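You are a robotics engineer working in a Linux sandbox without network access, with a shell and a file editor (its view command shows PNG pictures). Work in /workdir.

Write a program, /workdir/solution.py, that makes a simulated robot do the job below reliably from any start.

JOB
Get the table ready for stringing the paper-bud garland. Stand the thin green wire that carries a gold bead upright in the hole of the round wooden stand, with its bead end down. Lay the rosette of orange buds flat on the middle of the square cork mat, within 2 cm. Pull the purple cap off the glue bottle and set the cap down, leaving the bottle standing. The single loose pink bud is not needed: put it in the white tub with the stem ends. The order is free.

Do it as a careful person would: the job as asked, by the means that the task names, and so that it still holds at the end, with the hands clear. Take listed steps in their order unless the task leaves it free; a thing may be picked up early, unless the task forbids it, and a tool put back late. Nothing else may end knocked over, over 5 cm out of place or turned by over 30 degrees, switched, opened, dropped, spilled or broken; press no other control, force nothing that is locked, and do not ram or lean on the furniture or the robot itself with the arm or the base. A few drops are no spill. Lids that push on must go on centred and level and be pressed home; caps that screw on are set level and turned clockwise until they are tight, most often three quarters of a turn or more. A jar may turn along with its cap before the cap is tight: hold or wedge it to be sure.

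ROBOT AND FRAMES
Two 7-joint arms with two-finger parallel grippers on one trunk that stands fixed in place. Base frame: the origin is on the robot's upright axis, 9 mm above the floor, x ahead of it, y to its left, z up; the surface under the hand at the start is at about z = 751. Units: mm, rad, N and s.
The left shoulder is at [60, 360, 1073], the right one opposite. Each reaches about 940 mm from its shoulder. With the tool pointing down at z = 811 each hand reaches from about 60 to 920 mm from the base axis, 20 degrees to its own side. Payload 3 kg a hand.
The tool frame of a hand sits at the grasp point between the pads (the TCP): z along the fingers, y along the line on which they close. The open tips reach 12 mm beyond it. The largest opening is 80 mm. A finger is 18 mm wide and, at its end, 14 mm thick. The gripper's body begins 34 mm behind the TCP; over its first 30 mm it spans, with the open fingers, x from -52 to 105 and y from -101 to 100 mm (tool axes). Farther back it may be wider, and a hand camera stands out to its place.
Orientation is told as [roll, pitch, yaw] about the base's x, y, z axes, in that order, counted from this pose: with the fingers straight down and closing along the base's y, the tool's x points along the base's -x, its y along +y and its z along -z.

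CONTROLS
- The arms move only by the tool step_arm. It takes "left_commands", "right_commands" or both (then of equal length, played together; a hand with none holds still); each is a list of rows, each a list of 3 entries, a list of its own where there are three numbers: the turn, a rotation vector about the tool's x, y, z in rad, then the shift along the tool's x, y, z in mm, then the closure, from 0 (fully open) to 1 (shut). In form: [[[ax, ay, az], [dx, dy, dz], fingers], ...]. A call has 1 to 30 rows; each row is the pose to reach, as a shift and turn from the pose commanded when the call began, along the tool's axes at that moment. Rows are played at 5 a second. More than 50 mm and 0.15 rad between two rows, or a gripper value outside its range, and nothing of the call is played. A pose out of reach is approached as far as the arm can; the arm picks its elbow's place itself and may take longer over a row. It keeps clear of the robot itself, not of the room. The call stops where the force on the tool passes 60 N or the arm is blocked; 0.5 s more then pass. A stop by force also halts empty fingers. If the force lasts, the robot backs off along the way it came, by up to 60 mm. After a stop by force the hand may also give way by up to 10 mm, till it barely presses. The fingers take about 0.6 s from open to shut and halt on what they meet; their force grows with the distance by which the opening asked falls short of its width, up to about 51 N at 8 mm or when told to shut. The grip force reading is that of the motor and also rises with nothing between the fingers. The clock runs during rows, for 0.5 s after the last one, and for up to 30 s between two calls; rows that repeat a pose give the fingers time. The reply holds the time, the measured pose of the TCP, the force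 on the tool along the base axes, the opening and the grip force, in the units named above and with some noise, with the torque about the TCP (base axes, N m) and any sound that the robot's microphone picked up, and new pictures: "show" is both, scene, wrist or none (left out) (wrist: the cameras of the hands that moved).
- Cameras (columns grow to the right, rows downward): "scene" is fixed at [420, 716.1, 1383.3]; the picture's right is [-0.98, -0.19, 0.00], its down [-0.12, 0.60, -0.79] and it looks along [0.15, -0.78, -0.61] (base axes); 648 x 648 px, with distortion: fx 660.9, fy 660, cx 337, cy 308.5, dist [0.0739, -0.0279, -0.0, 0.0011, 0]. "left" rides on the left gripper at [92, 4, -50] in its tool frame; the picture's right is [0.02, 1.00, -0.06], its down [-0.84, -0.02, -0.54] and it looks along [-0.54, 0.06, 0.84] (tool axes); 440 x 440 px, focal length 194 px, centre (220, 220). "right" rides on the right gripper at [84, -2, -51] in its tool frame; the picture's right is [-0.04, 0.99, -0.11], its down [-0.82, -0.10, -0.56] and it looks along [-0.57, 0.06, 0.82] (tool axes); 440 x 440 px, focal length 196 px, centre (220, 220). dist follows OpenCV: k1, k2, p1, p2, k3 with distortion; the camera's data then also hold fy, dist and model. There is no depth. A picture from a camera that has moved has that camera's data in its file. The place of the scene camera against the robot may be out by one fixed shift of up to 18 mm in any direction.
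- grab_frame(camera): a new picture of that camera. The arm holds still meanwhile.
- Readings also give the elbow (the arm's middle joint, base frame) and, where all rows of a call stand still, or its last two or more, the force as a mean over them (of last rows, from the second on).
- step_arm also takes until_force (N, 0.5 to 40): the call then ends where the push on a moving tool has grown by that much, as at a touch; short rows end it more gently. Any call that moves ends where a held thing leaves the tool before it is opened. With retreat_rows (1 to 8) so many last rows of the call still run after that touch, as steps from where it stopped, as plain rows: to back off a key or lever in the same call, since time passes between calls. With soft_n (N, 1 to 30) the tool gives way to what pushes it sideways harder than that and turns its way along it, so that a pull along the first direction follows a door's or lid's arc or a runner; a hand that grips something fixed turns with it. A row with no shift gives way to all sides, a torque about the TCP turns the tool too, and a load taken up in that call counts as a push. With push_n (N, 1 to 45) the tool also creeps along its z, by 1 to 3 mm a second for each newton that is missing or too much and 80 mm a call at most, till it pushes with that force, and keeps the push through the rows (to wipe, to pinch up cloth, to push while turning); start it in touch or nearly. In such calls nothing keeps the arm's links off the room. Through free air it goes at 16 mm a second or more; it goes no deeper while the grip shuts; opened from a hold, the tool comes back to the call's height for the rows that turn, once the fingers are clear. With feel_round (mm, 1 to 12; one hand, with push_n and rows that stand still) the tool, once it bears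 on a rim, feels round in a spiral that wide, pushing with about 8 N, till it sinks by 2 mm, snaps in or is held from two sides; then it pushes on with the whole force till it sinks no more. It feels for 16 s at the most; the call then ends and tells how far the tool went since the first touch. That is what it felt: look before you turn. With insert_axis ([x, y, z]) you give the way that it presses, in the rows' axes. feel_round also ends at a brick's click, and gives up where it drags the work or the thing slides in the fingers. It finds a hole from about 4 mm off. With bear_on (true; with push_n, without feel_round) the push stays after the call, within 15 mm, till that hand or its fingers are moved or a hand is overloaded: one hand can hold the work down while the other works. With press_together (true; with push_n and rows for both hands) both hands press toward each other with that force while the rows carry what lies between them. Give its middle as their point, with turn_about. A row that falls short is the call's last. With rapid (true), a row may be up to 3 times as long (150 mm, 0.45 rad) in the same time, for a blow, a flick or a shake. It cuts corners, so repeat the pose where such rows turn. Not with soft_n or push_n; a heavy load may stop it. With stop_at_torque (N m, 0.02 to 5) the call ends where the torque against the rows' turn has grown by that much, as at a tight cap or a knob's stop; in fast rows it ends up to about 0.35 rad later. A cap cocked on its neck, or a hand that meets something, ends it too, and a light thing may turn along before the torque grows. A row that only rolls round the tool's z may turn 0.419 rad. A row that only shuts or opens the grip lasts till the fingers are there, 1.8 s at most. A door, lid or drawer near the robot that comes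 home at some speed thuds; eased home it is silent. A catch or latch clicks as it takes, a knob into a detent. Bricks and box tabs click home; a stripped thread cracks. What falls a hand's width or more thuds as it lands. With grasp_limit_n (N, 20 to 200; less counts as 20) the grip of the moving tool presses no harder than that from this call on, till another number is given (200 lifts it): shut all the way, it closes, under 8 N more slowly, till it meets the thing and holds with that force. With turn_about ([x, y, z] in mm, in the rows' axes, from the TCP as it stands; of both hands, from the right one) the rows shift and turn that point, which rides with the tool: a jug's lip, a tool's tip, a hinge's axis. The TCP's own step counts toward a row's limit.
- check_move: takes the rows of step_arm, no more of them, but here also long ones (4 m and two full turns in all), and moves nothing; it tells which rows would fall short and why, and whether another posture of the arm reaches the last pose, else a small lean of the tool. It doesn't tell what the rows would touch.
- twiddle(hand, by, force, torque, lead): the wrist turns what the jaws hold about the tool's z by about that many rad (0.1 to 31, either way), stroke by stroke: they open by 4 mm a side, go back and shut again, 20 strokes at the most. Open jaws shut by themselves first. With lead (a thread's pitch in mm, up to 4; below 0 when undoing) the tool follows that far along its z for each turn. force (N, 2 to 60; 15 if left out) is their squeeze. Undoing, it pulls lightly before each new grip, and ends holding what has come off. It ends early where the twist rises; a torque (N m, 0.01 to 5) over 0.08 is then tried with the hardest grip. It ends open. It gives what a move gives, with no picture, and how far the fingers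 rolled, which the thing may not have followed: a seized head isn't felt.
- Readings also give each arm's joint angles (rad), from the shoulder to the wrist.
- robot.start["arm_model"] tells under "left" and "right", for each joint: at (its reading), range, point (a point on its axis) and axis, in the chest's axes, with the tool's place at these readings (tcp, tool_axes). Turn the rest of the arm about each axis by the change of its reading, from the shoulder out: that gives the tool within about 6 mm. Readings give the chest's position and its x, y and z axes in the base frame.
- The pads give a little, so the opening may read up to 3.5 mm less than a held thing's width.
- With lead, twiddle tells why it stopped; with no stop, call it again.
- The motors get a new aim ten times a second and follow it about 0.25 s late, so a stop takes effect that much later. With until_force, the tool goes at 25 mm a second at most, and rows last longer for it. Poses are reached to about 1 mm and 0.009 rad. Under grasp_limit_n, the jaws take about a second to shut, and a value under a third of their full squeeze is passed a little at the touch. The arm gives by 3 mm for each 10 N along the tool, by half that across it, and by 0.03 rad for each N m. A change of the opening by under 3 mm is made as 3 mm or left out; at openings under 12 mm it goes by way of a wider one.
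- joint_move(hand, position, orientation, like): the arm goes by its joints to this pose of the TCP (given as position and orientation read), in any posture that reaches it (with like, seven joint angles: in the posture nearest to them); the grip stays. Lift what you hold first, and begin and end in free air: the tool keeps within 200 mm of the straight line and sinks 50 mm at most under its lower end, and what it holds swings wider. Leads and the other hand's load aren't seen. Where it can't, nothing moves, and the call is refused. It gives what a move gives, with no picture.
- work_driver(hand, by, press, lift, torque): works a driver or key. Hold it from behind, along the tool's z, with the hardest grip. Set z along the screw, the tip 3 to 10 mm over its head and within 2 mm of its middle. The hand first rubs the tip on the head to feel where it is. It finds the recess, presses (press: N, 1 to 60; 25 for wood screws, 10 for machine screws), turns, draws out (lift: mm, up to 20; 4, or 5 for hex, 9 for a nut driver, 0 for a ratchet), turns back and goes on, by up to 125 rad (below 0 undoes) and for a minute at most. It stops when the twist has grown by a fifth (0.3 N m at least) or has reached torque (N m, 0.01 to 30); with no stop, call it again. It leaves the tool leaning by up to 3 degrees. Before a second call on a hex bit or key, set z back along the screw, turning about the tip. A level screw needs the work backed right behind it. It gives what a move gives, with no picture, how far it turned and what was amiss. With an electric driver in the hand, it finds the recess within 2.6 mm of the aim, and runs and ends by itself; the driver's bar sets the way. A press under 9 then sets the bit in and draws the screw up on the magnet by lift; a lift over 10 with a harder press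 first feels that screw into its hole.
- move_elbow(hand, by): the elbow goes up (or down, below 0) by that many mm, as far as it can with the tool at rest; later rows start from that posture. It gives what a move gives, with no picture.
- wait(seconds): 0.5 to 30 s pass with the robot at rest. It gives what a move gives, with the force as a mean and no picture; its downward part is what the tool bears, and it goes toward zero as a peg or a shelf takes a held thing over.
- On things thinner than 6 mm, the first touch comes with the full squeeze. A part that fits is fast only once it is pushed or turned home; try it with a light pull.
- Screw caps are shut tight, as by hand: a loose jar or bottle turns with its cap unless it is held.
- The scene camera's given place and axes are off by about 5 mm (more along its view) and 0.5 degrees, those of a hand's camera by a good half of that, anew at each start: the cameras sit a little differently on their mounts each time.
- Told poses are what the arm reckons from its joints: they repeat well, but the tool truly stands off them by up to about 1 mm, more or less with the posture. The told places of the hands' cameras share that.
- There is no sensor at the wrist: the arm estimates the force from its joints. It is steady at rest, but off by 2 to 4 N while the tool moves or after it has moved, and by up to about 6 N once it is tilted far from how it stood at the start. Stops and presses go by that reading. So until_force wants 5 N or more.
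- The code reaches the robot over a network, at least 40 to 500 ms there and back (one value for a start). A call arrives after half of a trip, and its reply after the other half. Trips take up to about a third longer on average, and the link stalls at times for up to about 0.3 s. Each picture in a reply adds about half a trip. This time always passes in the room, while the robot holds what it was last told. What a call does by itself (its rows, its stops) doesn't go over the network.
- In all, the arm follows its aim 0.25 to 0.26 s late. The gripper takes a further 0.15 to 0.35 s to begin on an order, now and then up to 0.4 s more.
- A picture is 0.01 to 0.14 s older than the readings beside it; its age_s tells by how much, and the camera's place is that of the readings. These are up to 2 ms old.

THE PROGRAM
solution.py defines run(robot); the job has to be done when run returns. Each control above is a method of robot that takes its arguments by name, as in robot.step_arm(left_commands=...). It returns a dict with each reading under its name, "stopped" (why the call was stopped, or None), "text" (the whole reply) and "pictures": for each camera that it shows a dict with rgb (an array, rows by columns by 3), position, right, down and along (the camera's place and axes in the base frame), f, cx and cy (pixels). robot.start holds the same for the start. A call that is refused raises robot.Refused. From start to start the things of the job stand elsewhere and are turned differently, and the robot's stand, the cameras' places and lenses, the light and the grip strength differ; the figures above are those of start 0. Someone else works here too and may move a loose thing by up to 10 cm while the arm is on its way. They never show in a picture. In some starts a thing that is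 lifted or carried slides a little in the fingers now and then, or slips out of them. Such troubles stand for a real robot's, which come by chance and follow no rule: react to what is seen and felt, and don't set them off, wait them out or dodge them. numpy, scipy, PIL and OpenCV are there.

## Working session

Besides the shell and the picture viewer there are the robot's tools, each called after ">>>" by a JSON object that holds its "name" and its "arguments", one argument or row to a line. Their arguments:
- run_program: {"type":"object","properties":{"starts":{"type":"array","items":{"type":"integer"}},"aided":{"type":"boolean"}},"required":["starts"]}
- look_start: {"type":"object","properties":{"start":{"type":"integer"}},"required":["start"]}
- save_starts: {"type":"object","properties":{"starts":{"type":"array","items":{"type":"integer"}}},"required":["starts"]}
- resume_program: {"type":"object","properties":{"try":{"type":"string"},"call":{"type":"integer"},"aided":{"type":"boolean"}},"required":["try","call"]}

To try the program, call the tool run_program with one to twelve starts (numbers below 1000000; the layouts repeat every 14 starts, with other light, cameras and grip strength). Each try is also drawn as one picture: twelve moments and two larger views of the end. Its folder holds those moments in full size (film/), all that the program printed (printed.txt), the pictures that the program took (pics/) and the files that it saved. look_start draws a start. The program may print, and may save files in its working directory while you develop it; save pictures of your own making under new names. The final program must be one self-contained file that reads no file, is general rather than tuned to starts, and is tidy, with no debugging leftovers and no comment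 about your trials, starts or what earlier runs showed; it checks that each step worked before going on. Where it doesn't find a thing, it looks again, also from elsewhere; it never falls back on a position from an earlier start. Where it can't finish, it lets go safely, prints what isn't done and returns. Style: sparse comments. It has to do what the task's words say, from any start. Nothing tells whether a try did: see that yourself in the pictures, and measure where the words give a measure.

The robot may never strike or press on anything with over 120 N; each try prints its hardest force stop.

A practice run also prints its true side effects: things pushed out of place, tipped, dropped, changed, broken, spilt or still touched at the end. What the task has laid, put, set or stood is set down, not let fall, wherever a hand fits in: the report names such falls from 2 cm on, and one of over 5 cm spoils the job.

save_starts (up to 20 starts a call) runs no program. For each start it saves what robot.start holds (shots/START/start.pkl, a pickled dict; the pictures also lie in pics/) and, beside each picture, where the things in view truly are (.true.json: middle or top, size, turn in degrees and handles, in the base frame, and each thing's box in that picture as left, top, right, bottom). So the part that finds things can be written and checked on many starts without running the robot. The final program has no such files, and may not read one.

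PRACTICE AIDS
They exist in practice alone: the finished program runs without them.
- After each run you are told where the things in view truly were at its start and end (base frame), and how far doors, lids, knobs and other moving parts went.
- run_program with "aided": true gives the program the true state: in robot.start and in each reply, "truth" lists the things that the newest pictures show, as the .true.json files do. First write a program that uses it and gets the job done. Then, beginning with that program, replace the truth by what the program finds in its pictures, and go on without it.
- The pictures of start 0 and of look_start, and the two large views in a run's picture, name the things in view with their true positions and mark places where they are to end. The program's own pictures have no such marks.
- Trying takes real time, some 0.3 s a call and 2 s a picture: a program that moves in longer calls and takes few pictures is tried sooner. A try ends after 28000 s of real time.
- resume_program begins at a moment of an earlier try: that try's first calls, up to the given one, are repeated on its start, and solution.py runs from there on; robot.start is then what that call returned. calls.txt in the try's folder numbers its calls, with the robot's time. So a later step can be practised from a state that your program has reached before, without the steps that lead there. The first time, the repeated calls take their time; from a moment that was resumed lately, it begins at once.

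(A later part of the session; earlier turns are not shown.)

```bash
cd /workdir && cat dev/src/g_job.py
```

```text
# ---------------------------------------------------------------- the job

HOVER, CARRY, FINGERTIP = 150, 62, 12
MOST_ROUNDS, MOST_TRIES, SLIP_WEIGHT = 40, 5, .4
ASKEW = (0, -25, 25, 180, 155, 205)
GENTLE_GRIP, FIRM_GRIP, FULL_GRIP = 20, 30, 200
LEAST_SQUEEZE, MOST_SQUEEZE = 4.5, 8.5
# The wire is held by its bead; in the tool's axes these are the bead's place and the way to the tip.
WIRE_LEAN, MOST_WIRE_TILT, THREAD_DEPTH, THREAD_REACH = 25, 10, 13, 944
PROBES = np.vstack([(0, 0), *circles(1.2, 6), *circles(2.4, 12)])
THREAD_LEAN = 90 + np.degrees(WIRE_SLOPE) - WIRE_LEAN
BEAD_SEAT, WIRE_WAY = np.array([3., 0., 8.3]), turn('y', -THREAD_LEAN)[:, 2]
WIRE_RUN = np.linspace(WIRE_STUB, WIRE_STUB - WIRE_LENGTH, 15)
# Taken with the opposite lean, its long end points ahead like a cane.
CANE_LEAN, CANE_SEAT = 42, np.array([-4.5, 0., 8.])
CANE_POINTS = CANE_SEAT + np.outer(WIRE_RUN, turn('y', -WIRE_LEAN - CANE_LEAN) @ WIRE_WAY)
CANE_TOUCH = CANE_POINTS[-3:-1].mean(0)
STROKE, MOST_STROKES = 32, 5
COLLAR_HOLD, BODY_HOLD, CAP_HOLD, PULL, PULL_OPENING = 90, 62, 121.5, 32, 36
# A fallen cap is taken aslant, with its middle at this place in the tool, and stood up by leaning the other way.
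CAP_SEAT, CAP_TAKING_LEAN, CAP_STANDING_LEAN = np.array([-.5, 0., 11.2]), 30, 52
SLANTS = {'wire': (BEAD_RADIUS, WIRE_LEAN, BEAD_SEAT), 'cane': (BEAD_RADIUS, -CANE_LEAN, CANE_SEAT),
          'cap': (CAP_RADIUS, CAP_TAKING_LEAN, CAP_SEAT)}


@dataclass
class Grasp:
    """How a thing is taken: the opening before, the gap that shows it is held, and its extent in the hand."""
    opening: float
    gaps: tuple
    points: np.ndarray


GRASPS = {
    'bud': Grasp(30, (1.5, 12), box((-28, 28), (-5, 5), (5, 12))),
    'rosette': Grasp(76, (36, 58), box((-27, 27), (-27, 27), (4, 12))),
    'cap': Grasp(27, (5, 27), box((-14, 14), (-7, 7), (0, 19))),
    'wire': Grasp(32, (8, 15), BEAD_SEAT + np.outer(WIRE_RUN, WIRE_WAY)),
    'bottle': Grasp(56, (16, 24), np.zeros((0, 3))),
}


@dataclass
class Load:
    """What a hand holds, and where it can be set down if things go wrong."""
    kind: str
    points: np.ndarray
    refuge: Pose
    joints: np.ndarray


def tracked(pose, before, after):
    """The pose, shifted and turned as the thing's estimate was."""
    period = 360 if before.lying and after.lying else KINDS[before.kind].symmetry
    angle = (after.yaw - before.yaw + period / 2) % period - period / 2 if period else 0.
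    return pose.turned(turn('z', angle), at(before.xy, 0.)).moved(at(after.xy - before.xy, after.base - before.base))


def seated(point, yaw, lean, seat):
    """The pose in which that place of the tool is at the point."""
    pose = tool(point, yaw, lean)
    return pose.moved(-pose.axes @ seat)


def upright(point, yaw):
    """The pose, leaning toward the yaw, in which the held wire stands with its tip on that point."""
    return seated(point + WIRE_STUB * UP, yaw + 180, -THREAD_LEAN, BEAD_SEAT)


class Job:
    def __init__(self, robot):
        self.link = Link(robot)
        self.arms = [Arm(self.link, side) for side in ('left', 'right')]
        self.scene = Scene(self.link, self.arms)
        self.things, self.placed = self.scene.things, self.scene.placed
        self.failures = Counter()
        self.blocked_grasps, self.squeeze = [], LEAST_SQUEEZE
        self.bottle_home = self.stand_home = None
        self.cap_off = self.wire_seen_up = False

    @property
    def table(self):
        return self.scene.table

    def other(self, arm):
        return self.arms[1 - self.arms.index(arm)]

    # Getting about

    def travel(self, arm, joints, floor):
        if not arm.load and abs(arm.gap - arm.opening) > 4:
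            arm.open(arm.opening)
        tips = finger_points(arm.gap)
        if arm.load:
            tips = np.vstack([tips, arm.load.points])
        for _ in range(3):
            stops = way_round(arm, joints, self.scene.obstacles(), tips, self.other(arm), floor)
            if not stops:
                break
            for stop in stops:
                arm.swing(stop)
                if not arm.stands_like(stop):
                    break
            else:
                return
        arm.missed.append(arm.chain.forward(joints[None])[0][0])
        raise Trouble(f'there is no clear way for the {arm.side} hand')

    def park(self, arm):
        if arm.load:
            self.let_go(arm)
        goal = self.scene.station(arm, *PARKED)
        joints = arm.chain.solve(goal, HOME_JOINTS)
        if norm(arm.pose.position - goal.position) > 40 or not arm.stands_like(joints):
            arm.opening = 80.
            try:
                self.travel(arm, joints, HOVER + 50)
            except Trouble:
                arm.rise(goal.position[2])
                if self.other(arm).load or arm.pose.position[2] < self.table + 240:
                    raise
                arm.swing(joints)

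    def survey(self, *stations):
        if self.scene.ground:
            for arm in self.arms:
                self.park(arm)
        self.scene.survey(stations or (NEAR, FAR))
        for arm in self.arms:
            arm.parked_neighbour = cKDTree(self.other(arm).outline())

    def need(self, *kinds):
        for stations in ((OUTWARD, FAR, INWARD, NEAR), (CLOSE_IN, OUTER, FAR_INWARD, FAR, NEAR)):
            if not self.scene.seen.issuperset(kinds):
                self.survey(*stations)
        for kind in kinds:
            if kind not in self.scene.seen:
                raise Trouble(f'the {kind} is not to be seen')

    def confirm(self, kind, arm):
        """Looks at the thing from where the hand is, and if need be from higher up."""
        thing = self.scene.check(kind, arm)
        if not thing:
            arm.rise(max(self.table + HOVER + 50, arm.pose.position[2] + 15))
            thing = self.scene.check(kind, arm)
        if not thing:
            self.scene.seen.discard(kind)
            raise Trouble(f'the {kind} is not where it was')
        return thing

    def approach(self, kind, make_plan, looks, floor=HOVER + 20):
        """Goes through the first poses of a plan, looking at the thing; plans anew if it has been moved.

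        Returns the plan and its route, corrected by what was seen last.
        """
        for _ in range(4):
            plan = make_plan()
            if not plan:
                raise Trouble(f'the {kind} is out of reach')
            arm, before, bottle = plan.arm, self.things[kind], self.things.get('bottle')
            self.park(self.other(arm))
            if not arm.load:
                arm.opening = plan.legs[0].opening
            self.travel(arm, plan.start, floor)
            route = plan.route
            for k in range(looks):
                arm.move(route[k])
                after = self.confirm(kind, arm)
                route = [tracked(pose, before, after) for pose in plan.route]
                if (norm(after.xy - before.xy) > 12 or norm(route[0].rotation_to(plan.route[0])) > .25
                        or kind != 'bottle' and self.things.get('bottle') is not bottle):
                    if k:
                        arm.move(plan.route[0])
                    break
            else:
                if norm(arm.pose.position - route[looks - 1].position) > 16:
                    arm.move(route[looks - 1])
                return plan, route
        raise Trouble(f'the {kind} does not stay put')

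    def touch_down(self, arm, pose, above, below):
        """Goes down to the pose by feel. Returns how far over it the hand met something, or None."""
        arm.move(pose.raised(above), 15)
        height = None
        while arm.feel(UP * (pose.position[2] - below - arm.pose.position[2])):
            earlier, height = height, arm.pose.position[2] - pose.position[2]
            if height < 2.5 or earlier is not None and earlier - height < 1.5:
                return height
        return None

    def withdraw(self, arm):
        back = arm.pose.backed(45)
        arm.move(back if arm.reaches(back) else arm.pose.raised(35), 20)
        arm.rise(self.table + HOVER)

    def set_down(self, arm, pose, play=(-6, 14)):
        """Lowers the load until it bears, lets go and withdraws."""
        kind = arm.load.kind
        height = self.touch_down(arm, pose, CAP_LENGTH + 4, 8)
        if height is None or not play[0] < height < play[1]:
            raise Trouble(f'the {kind} did not come down where it should')
        if kind in ('bud', 'rosette'):
            with suppress(Slip):
                arm.nudge(1.3 * UP)
        arm.open(min(arm.gap + 18, 80), gently=True)
        self.withdraw(arm)

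    # Taking small things from the table

    def taking_plan(self, arm, thing, costs, routes, ignored):
        within = {TUB_FLOOR: 'tub', MAT_TOP: 'mat'}.get(thing.base)
        grasps = stack(routes)[:, -1]
        for blocked in self.blocked_grasps:
            alike = abs(grasps.axes[..., 1] @ blocked.axes[:, 1]) > .95
            costs = costs + 40 * (alike & (norm(grasps.position - blocked.position) < 6))
        obstacles = self.scene.obstacles(thing.kind, within, *ignored)
        return choose(costs, Leg(arm, routes, obstacles, GRASPS[thing.kind].opening))

    def grasp_plan(self, arm, kind, *ignored):
        """The fingers come straight down."""
        thing = self.things[kind]
        turns = range(0, 360, 45) if kind == 'rosette' or kind == 'cap' and not thing.lying else ASKEW
        costs, routes = [], []
        for angle, shift, hover in product(turns, (0, -7, 7) if thing.lying else (0,), (HOVER, CARRY + 10)):
            pose = tool(at(thing.xy + shift * heading(thing.yaw), self.table + thing.base), thing.yaw + angle)
            routes.append([pose.raised(by) for by in (hover, CARRY, FINGERTIP + 20, FINGERTIP)])
            costs.append(8 * (angle % 45 > 0) + abs(shift) / 2 + 25 * (hover < HOVER))
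        return self.taking_plan(arm, thing, costs, routes, ignored)

    def slant_plan(self, arm, kind, *ignored, hold=None):
        """The fingers lean along the lying thing."""
        thing = self.things[kind]
        height, lean, seat = SLANTS[hold or kind]
        point = at(thing.xy, self.table + thing.base)
        grasp = seated(point + height * UP, thing.yaw, lean, seat)
        route = [tool(point + HOVER * UP, thing.yaw), tool(point + CARRY * UP, thing.yaw), grasp.raised(25), grasp]
        return self.taking_plan(arm, thing, [0], [route], ignored)

    def pick(self, kind, arm, planner):
        aslant = planner != self.grasp_plan
        plan, route = self.approach(kind, lambda: planner(arm, kind), 3 - aslant)
        if aslant:
            self.travel(arm, arm.chain.solve(route[2], plan.postures[0][2]), 0)
        slack = 3 if self.scene.felt else 9
        height = self.touch_down(arm, route[-1], slack + 6, slack + 2)
        if height is None or height > slack + 1.5:
            self.blocked_grasps.append(route[-1])
            raise Trouble(f'the fingers did not get down beside the {kind}')
        if kind != 'wire':
            arm.nudge(.7 * UP)
        if kind == 'rosette':
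            arm.pinch(2 * ROSETTE_RADIUS - self.squeeze)
            self.squeeze = min(self.squeeze + 1, MOST_SQUEEZE)
        else:
            arm.shut(GENTLE_GRIP, 5 if kind == 'wire' else 0)
        low, high = GRASPS[kind].gaps
        if not low < arm.gap < high:
            raise Trouble(f'the fingers did not shut on the {kind}')
        if kind == 'wire':
            arm.shut(FULL_GRIP)
        thing = self.things.pop(kind)
        self.placed.discard(kind)
        arm.load = Load(kind, GRASPS[kind].points, arm.pose, arm.joints)
        arm.move(arm.pose.raised(self.table + CARRY - arm.pose.position[2]), 12)
        if not self.holds(arm):
            raise Slip(f'the {kind} did not come up with the fingers')
        if not thing.base:
            self.scene.note_touch(self.table + height)
        return thing

    def holds(self, arm):
        """Whether the load is still in the fingers; the gap can't tell that of the soft rosette."""
        kind, pose = arm.load.kind, arm.pose
        if kind == 'rosette':
            view = self.scene.look(arm)
            return view.read(view.green, pose.place(lathe(((9, 8), (12, 8), (15, 8))))).mean() > .1
        low, high = GRASPS[kind].gaps
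        return low < arm.gap < high and arm.reading('grasp_force') > 3

    def able_arm(self, kind, *planners):
        """The arm that can best carry out all these plans for the thing; the bottle is moved if it is in the way."""
        def cost(plans):
            return sum(plan.cost for plan in plans) if plans else np.inf

        def best(*ignored):
            choices = ([planner(arm, kind, *ignored) for planner in planners] for arm in self.arms)
            return min(filter(all, choices), key=cost, default=None)

        found = best()
        if cost(found) > 120 and 'bottle' in self.things and cost(unhindered := best('bottle')) < cost(found) - 60:
            self.move_bottle_aside(unhindered)
            self.survey()
            found = best()
        if not found:
            raise Trouble(f'no hand can bring the {kind} to its place')
        return found[0].arm

    # The bud and the rosette

    def laying_plan(self, arm, target, *ignored):
        height = self.table + FINGERTIP + {'tub': TUB_FLOOR, 'mat': MAT_TOP}[target]
        thing = self.things[target]
        poses = [tool(at(thing.xy, height), thing.yaw + yaw) for yaw in range(0, 360, 30)]
        routes = [[pose.raised(self.table + CARRY - height), pose] for pose in poses]
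        return choose([0] * len(routes), Leg(arm, routes, self.scene.obstacles(target, *ignored), 50))

    def transfer(self, kind, target):
        self.need(kind, target)
        arm = self.able_arm(kind, self.grasp_plan, lambda arm, *ignored: self.laying_plan(arm, target, *ignored))
        thing = self.pick(kind, arm, self.grasp_plan)
        _, route = self.approach(target, lambda: self.laying_plan(arm, target), 1, CARRY)
        self.set_down(arm, route[-1])
        self.things[kind] = replace(thing, xy=self.things[target].xy)
        self.confirm(kind, arm)
        self.placed.add(kind)

    def bud_is_away(self):
        return 'bud' in self.placed and self.things['tub'].covers(self.things['bud'].xy, np.subtract(TUB_SIZE, 10))

    def rosette_is_laid(self):
        return 'rosette' in self.placed and norm(self.things['rosette'].xy - self.things['mat'].xy) < 11

    # Moving the bottle

    def bottle_spots(self):
        """Free places for the bottle, from which it can come back past the standing wire, and their costs."""
        start, obstacles = self.things['bottle'].xy, self.scene.obstacles('bottle', wire_up=True)
        spots, costs = self.scene.free_spots(obstacles, BOTTLE_RADIUS + 22)
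        near = norm(spots - start) < 480
        spots, costs = spots[near], costs[near]
        hurdles, flanks = np.array([[obstacles.highest(start, spot, radius) for spot in spots]
                                    for radius in (BOTTLE_RADIUS, 70)])
< truncated lines 335-409 >
... in self.arms:
            options = list(product(range(len(spots)), (-85, -70, -100, -55, -115, -40)))
            holds, pulls = [], []
            for k, yaw in options:
                hold = tool(at(spots[k], self.table + BODY_HOLD), yaw * holder.outward, 85, 180).backed(2)
                pull = tool(at(spots[k], self.table + CAP_HOLD), yaw * holder.outward + 180, 25)
                holds.append([hold.backed(60).raised(110), hold.backed(60), hold])
                pulls.append([pull.backed(40).raised(30), pull, pull.raised(PULL)])
            plans.append(choose([costs[k] + abs(yaw + 85) / 10 for k, yaw in options],
                                Leg(holder, holds, obstacles, 80),
                                Leg(self.other(holder), pulls, obstacles, PULL_OPENING)))
        return cheapest(plans)

    def cap_rest_plan(self, arm, *poses):
        """Where to set the cap down. The poses are for a cap at the origin; the first one sets it down."""
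        obstacles, bottle = self.scene.obstacles(), self.things['bottle'].xy
        spots, costs = self.scene.free_spots(obstacles, 36)
        off_way = cKDTree(np.linspace(bottle, self.bottle_home, 30)).query(spots)[0]
        costs += norm(spots - arm.pose.position[:2]) / 12 + 60 * ramp(off_way, 90, 45)
        for kind in self.things.keys() & {'wire', 'stand'}:
            costs += 40 * ramp(norm(spots - self.things[kind].xy), 190, 120)
        options = list(product(np.argsort(costs)[:60], range(0, 360, 30)))
        legs = []
        for pose in poses:
            ends = [pose.turned(turn('z', yaw), 0.).moved(at(spots[k], self.table)) for k, yaw in options]
            legs.append(Leg(arm, [[end.raised(42), end] for end in ends], obstacles, 30))
        costs = [costs[k] + 5 * norm(arm.pose.rotation_to(end)) for (k, _), (_, end) in zip(options, legs[0].routes)]
        if plan := choose(costs, *legs):
            return plan
        raise Trouble('there is no room to set the cap down')

    def rest_cap(self, arm, plan):
        if not self.holds(arm):
            raise Slip('the cap did not stay in the fingers')
        self.travel(arm, plan.start, CARRY)
        self.set_down(arm, plan.route[-1], (-8, 20))
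        self.things['cap'] = Thing('cap', plan.route[-1].position[:2], lying=len(plan.legs) > 1)
        self.placed.add('cap')

    def cap_is_on(self, arm):
        view = self.scene.look(arm)
        axis = at(self.things['bottle'].xy, self.table) + np.outer(np.arange(112, 122), UP)
        return view.read(view.violet, axis[:, None] + at(circles(1.5, 4)[0], 0.)).mean() > .5

    def cap_is_down(self):
        return 'cap' in self.placed and not self.things['cap'].lying

    def fetch_cap(self):
        """Stands up a cap that has fallen; where there is no room for that, lays it where there is."""
        self.need('cap')
        slant = self.things['cap'].lying and cheapest(self.slant_plan(arm, 'cap') for arm in self.arms)
        if slant and slant.cost < 40:
            arm = slant.arm
            self.pick('cap', arm, self.slant_plan)
            poses = [seated((CAP_LENGTH / 2 + 1) * UP, 0, -CAP_STANDING_LEAN, CAP_SEAT)]
        else:
            arm = self.able_arm('cap', self.grasp_plan)
            cap = self.pick('cap', arm, self.grasp_plan)
            poses = [arm.load.refuge.moved(-at(cap.xy, self.table + cap.base))]
            poses += [seated(CAP_RADIUS * UP, cap.yaw, CAP_TAKING_LEAN, CAP_SEAT)] * cap.lying
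        self.rest_cap(arm, self.cap_rest_plan(arm, *poses))

    def uncap(self):
        if self.cap_off:
            return self.fetch_cap()
        self.need('bottle')

        def in_place():
            return self.uncapping_plan([self.things['bottle'].xy], [0])

        plan = in_place()
        if not plan:
            spots, costs = self.bottle_spots()
            costs += norm(spots - (540, -40)) / 10
            order = np.argsort(costs)[:150]
            plan = self.uncapping_plan(spots[order], costs[order])
            if not plan:
                raise Trouble('there is no room to hold the bottle')
            self.carry_bottle(plan.legs[1].routes[plan.option][1].position[:2])
        plan, route = self.approach('bottle', in_place, 2, HOVER + 50)
        holder, puller = plan.arm, self.other(plan.arm)
        if self.bottle_home is None:
            self.bottle_home = self.things['bottle'].xy
        if self.failures['cap'] and not self.cap_is_on(holder):
            return self.note_cap_off()
        holder.move(route[-1], 10, until_force=10)
        if not 30 < holder.shut(FULL_GRIP) < 44:
            raise Trouble('the fingers did not shut on the bottle')
        across = holder.pose.axes[:2, 1]
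        centre = self.things['bottle'].xy
        self.things['bottle'] = replace(self.things['bottle'],
                                        xy=centre + across * (across @ (holder.pose.position[:2] - centre)))
        rest = self.pull_cap(holder, puller, plan)
        holder.feel(-8 * UP)
        holder.open(gently=True)
        self.withdraw(holder)
        self.park(holder)
        self.rest_cap(puller, rest)

    def note_cap_off(self):
        self.cap_off = True
        self.scene.sought.append('cap')

    def pull_cap(self, holder, puller, plan):
        hover, grip, _ = plan.legs[1].routes[plan.option]
        shift = at(self.things['bottle'].xy - grip.position[:2], 0.)
        puller.opening = PULL_OPENING
        self.travel(puller, plan.postures[1][0], HOVER + 50)
        puller.move(hover.moved(shift))
        puller.move(grip.moved(shift), 8, until_force=10)
        if not 5 < puller.shut(FULL_GRIP) < 15:
            raise Trouble('the fingers did not shut on the cap')
        rest = self.cap_rest_plan(puller, Pose((CAP_HOLD - CAP_PROFILE[0][1]) * UP, grip.axes))
        puller.nudge(PULL * UP, 2)
        if self.cap_is_on(holder):
            raise Trouble('the cap did not come off')
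        self.note_cap_off()
        puller.load = Load('cap', GRASPS['cap'].points, rest.route[-1], rest.start)
        puller.nudge(-48 * unit(at(grip.axes[:, 2], 0.)))
        return rest

    # The wire

    def threading_plan(self, arm, *ignored):
        stand, costs, routes = self.things['stand'], [], []
        radial = bearing(stand.xy - arm.chain.shoulder[:2])
        for swing in range(-120, 121, 8):
            pose = upright(at(stand.xy, self.table + STAND_TOP), radial + swing)
            routes.append([pose.moved(turn('z', radial + swing) @ shift)
                           for shift in ((-50, 20, 50), (-24, 10, 12), (0, 0, 0), (0, 0, -THREAD_DEPTH))])
            costs.append(abs(swing) / 20)

        def plan(penalty, *more):
            obstacles = self.scene.obstacles('stand', *ignored, *more)
            return choose(np.add(costs, penalty), Leg(arm, routes, obstacles, GRASPS['wire'].opening, STRETCHED))

        # The height of clutter is only guessed, and the hand comes down on it by feel.
        return plan(0) or plan(100, 'clutter')

    def overreach(self, xy):
        return min(norm(at(xy, self.table + STAND_TOP) - arm.chain.shoulder) for arm in self.arms) - THREAD_REACH

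    def cane_plan(self, arm, kind, *ignored):
        return self.slant_plan(arm, kind, *ignored, hold='cane')

    def drawing_plan(self, arm, *ignored):
        """The wire's long end reaches aslant behind the stand and pushes it square to its own length."""
        start, costs, routes = self.things['stand'].xy, [], []
        radial, obstacles = bearing(start - arm.chain.shoulder[:2]), self.scene.obstacles('stand', *ignored)
        for side, swing in product((-1, 1), range(16, 49, 4)):
            yaw = radial + side * swing
            push = at(heading(yaw + side * 90), 0.)
            goals = start + np.outer(np.arange(8, STROKE + 1, 2), push[:2])
            goal = next((xy for xy in goals if self.overreach(xy) < -5), goals[-1])
            cost = norm(goal - self.stand_home) + 4 * max(self.overreach(goal), 0)
            cost += 25 * (obstacles.highest(start, goal, STAND_RADIUS - 6) > SCRAP_HEIGHT)
            for dip in (0, 8, 16):
                touch = at(start, self.table + STAND_TOP / 2) - STAND_RADIUS * push
                pose = seated(touch, yaw + 180, dip - CANE_LEAN, CANE_TOUCH)
                beside = pose.moved(-9 * push)
                routes.append([beside.moved(at(-20 * heading(radial), 45.)), beside, pose.moved(at(goal - start, 0.))])
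                costs.append(cost + dip / 3 + obstacles.tip_hazard(stack(routes[-1]).place(CANE_POINTS)).sum())
        return choose(costs, Leg(arm, routes, obstacles, 2 * BEAD_RADIUS, STRETCHED))

    def draw_stand_nearer(self):
        """Slides the stand the little way that it takes to reach its hole, with the wire as a cane."""
        if self.stand_home is None:
            self.stand_home = self.things['stand'].xy
        arm = self.able_arm('wire', self.cane_plan, self.drawing_plan)
        self.pick('wire', arm, self.cane_plan)
        arm.load.points = CANE_POINTS
        for _ in range(MOST_STROKES):
            _, (_, beside, drawn) = self.approach('stand', lambda: self.drawing_plan(arm), 1, CARRY)
            arm.move(beside, 5, until_force=8)
            arm.move(drawn, 3)
            arm.nudge(8 * unit(beside.position - drawn.position))
            arm.move(arm.pose.raised(45), 15)
            if not self.holds(arm):
                raise Slip('the wire has left the fingers')
            if self.overreach(self.confirm('stand', arm).xy) < 1:
                return self.let_go(arm)
        raise Trouble('the stand does not come nearer')

    def stand_wire(self):
        self.need('wire', 'stand')
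        if self.overreach(self.things['stand'].xy) > 3:
            return self.draw_stand_nearer()
        arm = self.able_arm('wire', self.slant_plan, self.threading_plan)
        self.pick('wire', arm, self.slant_plan)
        _, route = self.approach('stand', lambda: self.threading_plan(arm), 1, CARRY)
        self.thread(arm, route[1], route[2])
        arm.nudge(1.3 * UP)
        arm.open(GRASPS['wire'].opening, gently=True)
        arm.move(arm.pose.backed(45), 10)
        self.placed.add('wire')
        for _ in range(2):
            self.wire_seen_up = shows_wire_standing(self.scene.look(arm), self.table, self.things['stand'])
            if self.wire_seen_up:
                return self.withdraw(arm)
            arm.nudge(12 * (arm.pose.axes[:, 1] + UP))
        raise Trouble('the wire does not stand')

    def wire_stands(self):
        return self.wire_seen_up and 'wire' in self.placed - self.scene.seen

    def wire_tip(self, arm, view):
        pose = arm.pose
        found = self.holds(arm) and find_held_wire(view, pose.position + pose.axes @ BEAD_SEAT, pose.axes @ WIRE_WAY)
        if not found or found[1] @ -UP < np.cos(np.radians(MOST_WIRE_TILT)):
            arm.missed.append(pose)
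            raise Slip('the wire has slipped in the fingers')
        return found[0]

    def tip_and_hole(self, arm, beside):
        for shift in (0, 20, -8):
            arm.move(beside.moved(shift * np.cross(unit(at(beside.axes[:, 2], 0.)), UP)), 15)
            view = self.scene.look(arm)
            tip, hole = self.wire_tip(arm, view), find_hole(view, self.table, self.things['stand'])
            if hole is not None:
                self.things['stand'].xy = hole
                return tip, hole
        arm.missed.append(beside)
        raise Trouble('the hole is not to be seen')

    def thread(self, arm, beside, pose):
        """Sets the tip over the hole by eye, and probes round that place until it sinks in."""
        for offset in PROBES:
            tip, hole = self.tip_and_hole(arm, beside)
            arm.settle(arm.pose.moved(at(hole + offset - tip[:2], 0.)))
            arm.feel(UP * (pose.position[2] - THREAD_DEPTH - 4 - arm.pose.position[2]))
            depth = pose.position[2] - arm.pose.position[2]
            if depth > 7:
                self.wire_tip(arm, self.scene.look(arm))
                return
            arm.nudge(max(depth + 10, 6) * UP)
        raise Trouble('the wire does not find the hole')

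    # The whole

    def put_back(self, arm):
        load = arm.load
        if load.kind == 'bottle':
            arm.move(load.refuge.raised(max(arm.pose.position[2] - load.refuge.position[2], 8)), 9)
        else:
            arm.move(arm.pose.raised(25), 12)
            self.travel(arm, arm.chain.solve(load.refuge.raised(45), load.joints), CARRY)
        self.touch_down(arm, load.refuge, 8 if load.kind == 'bottle' else 25, 10)

    def let_go(self, arm, right_here=False):
        """Sets down what the hand still holds, and brings it clear."""
        if arm.load and self.holds(arm):
            if right_here:
                arm.feel(UP * (self.table - arm.pose.position[2]))
            else:
                self.put_back(arm)
        if arm.load or arm.pose.position[2] < self.table + HOVER + 20:
            arm.open(min(arm.gap + 30, 80), gently=True)
            self.withdraw(arm)

    def recover(self):
        self.link.call(self.link.robot.wait, seconds=1)
        for arm in sorted(self.arms, key=lambda arm: (bool(arm.load), -arm.pose.position[2])):
            for right_here in (False, False, True, True):
                with suppress(Trouble):
                    self.let_go(arm, right_here)
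                    if self.other(arm).load:
                        self.park(arm)
                    break

    def do(self):
        steps = {
            'bud': ('put the pink bud in the tub', self.bud_is_away, lambda: self.transfer('bud', 'tub')),
            'rosette': ('lay the rosette on the mat', self.rosette_is_laid, lambda: self.transfer('rosette', 'mat')),
            'cap': ('pull the cap off and set it down', self.cap_is_down, self.uncap),
            'wire': ('stand the wire in its hole', self.wire_stands, self.stand_wire),
            'bottle': ('put the bottle back', self.bottle_is_home, self.return_bottle),
        }
        for _ in range(MOST_ROUNDS):
            kind, name = 'table', 'look over the table'
            try:
                self.survey(*(() if self.scene.ground else (NEAR, OUTWARD, FAR, INWARD)))
                kind = next((kind for kind, (_, done, _) in steps.items()
                             if self.failures[kind] < MOST_TRIES and not done()), None)
                if not kind:
                    break
                name, _, step = steps[kind]
                step()
            except (Trouble, ValueError, cv2.error) as trouble:
                print(f'Could not {name}: {trouble}.')
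                self.failures[kind] += SLIP_WEIGHT if isinstance(trouble, Slip) else 1
                self.recover()
                if self.failures['table'] >= MOST_TRIES:
                    break
        undone = [name for name, done, _ in steps.values() if not done()]
        print('Not done: ' + '; '.join(undone) + '.' if undone else 'The table is ready.')


def run(robot):
    Job(robot).do()
```

```bash
cd /workdir && sed -n 325,415p dev/src/g_job.py
```

```text
    # Moving the bottle

    def bottle_spots(self):
        """Free places for the bottle, from which it can come back past the standing wire, and their costs."""
        start, obstacles = self.things['bottle'].xy, self.scene.obstacles('bottle', wire_up=True)
        spots, costs = self.scene.free_spots(obstacles, BOTTLE_RADIUS + 22)
        near = norm(spots - start) < 480
        spots, costs = spots[near], costs[near]
        hurdles, flanks = np.array([[obstacles.highest(start, spot, radius) for spot in spots]
                                    for radius in (BOTTLE_RADIUS, 70)])
        costs += norm(spots - start) / 12 + hurdles / 2 + 30 * (flanks > TALL)
        return spots[hurdles <= TALL], costs[hurdles <= TALL]

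    def carrying_plan(self, goal):
        start, obstacles = self.things['bottle'].xy, self.scene.obstacles('bottle')
        lift, costs, routes = obstacles.highest(start, goal, BOTTLE_RADIUS) + 8, [], []
        for yaw, lean in product(range(-180, 180, 30), (0, 20, 40, 60)):
            pose = tool(at(start, 0.), yaw, lean)
            pose = pose.raised(self.table + COLLAR_HOLD - pose.place(finger_points(0))[:, 2].min())
            way = [pose.moved(at(share * (goal - start), lift)) for share in np.linspace(0, 1, 4)]
            routes.append([pose.raised(95), pose.raised(50), pose, *way, way[-1].raised(-lift)])
            costs.append(lean ** 2 / 80)
        return cheapest(choose(costs, Leg(arm, routes, obstacles, GRASPS['bottle'].opening)) for arm in self.arms)

    def carry_bottle(self, goal):
        """Takes the bottle by its collar and carries it upright and unturned, just clear of what lies between."""
        plan, route = self.approach('bottle', lambda: self.carrying_plan(goal), 2, HOVER + 50)
        arm, pose, bottle = plan.arm, route[2], self.things['bottle']
        if self.bottle_home is None:
            self.bottle_home = bottle.xy
        arm.move(pose, 8, until_force=8)
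        low, high = GRASPS['bottle'].gaps
        if arm.shut(FIRM_GRIP) > high:
            arm.open(GRASPS['bottle'].opening, gently=True)
            pose = pose.raised(3.5)
            arm.move(pose)
            arm.shut(FIRM_GRIP)
        if not low < arm.gap < high:
            raise Trouble('the fingers did not shut on the collar of the bottle')
        arm.load = Load('bottle', GRASPS['bottle'].points, pose, arm.joints)
        lift, there = route[3].position[2] - route[2].position[2], pose.moved(at(goal - bottle.xy, 0.))
        arm.move(pose.raised(lift), 6)
        arm.move(there.raised(lift), 9)
        height = self.touch_down(arm, there, min(lift, 20), 6)
        if height is None or height > 14:
            raise Trouble('the bottle did not come down where it should')
        arm.open(GRASPS['bottle'].opening, gently=True)
        self.things['bottle'] = replace(bottle, xy=goal)
        arm.move(there.raised(95), 20)
        if norm(self.confirm('bottle', arm).xy - goal) < 4:
            self.things['bottle'].xy = goal

    def move_bottle_aside(self, plans):
        self.need('bottle')
        points = np.vstack([stack(plan.route).place(HAND_POINTS).reshape(-1, 3) for plan in plans]
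                           + [plan.arm.chain.link_points(plan.start[None])[0] for plan in plans])
        points = points[points[:, 2] < self.table + BOTTLE_TOP + 60]
        spots, costs = self.bottle_spots()
        distances = cKDTree(points[:, :2]).query(spots)[0]
        costs = np.where(distances > 70, costs + 20 * ramp(distances, 130, 70), np.inf)
        totals = {k: costs[k] + plan.cost for k in np.argsort(costs)[:8]
                  if np.isfinite(costs[k]) and (plan := self.carrying_plan(spots[k]))}
        if not totals:
            raise Trouble('there is no room to move the bottle aside')
        self.carry_bottle(spots[min(totals, key=totals.get)])

    def bottle_is_home(self):
        return self.bottle_home is None or norm(self.things['bottle'].xy - self.bottle_home) < 20

    def return_bottle(self):
        self.need('bottle')
        spots, _ = self.scene.free_spots(self.scene.obstacles('bottle'), BOTTLE_RADIUS + 4, 1)
        offsets = norm(spots - self.bottle_home)
        for k in np.argsort(offsets)[:(offsets < 42).sum():12]:
            if self.carrying_plan(spots[k]):
                self.bottle_home = spots[k]
                return self.carry_bottle(spots[k])
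        raise Trouble('the place of the bottle is not to be reached')

    # The cap

    def uncapping_plan(self, spots, costs):
        """One hand holds the bottle from its own side, the other pulls the cap up from across."""
        obstacles, plans = self.scene.obstacles('bottle'), []
        for holder in self.arms:
            options = list(product(range(len(spots)), (-85, -70, -100, -55, -115, -40)))
            holds, pulls = [], []
            for k, yaw in options:
                hold = tool(at(spots[k], self.table + BODY_HOLD), yaw * holder.outward, 85, 180).backed(2)
                pull = tool(at(spots[k], self.table + CAP_HOLD), yaw * holder.outward + 180, 25)
                holds.append([hold.backed(60).raised(110), hold.backed(60), hold])
```

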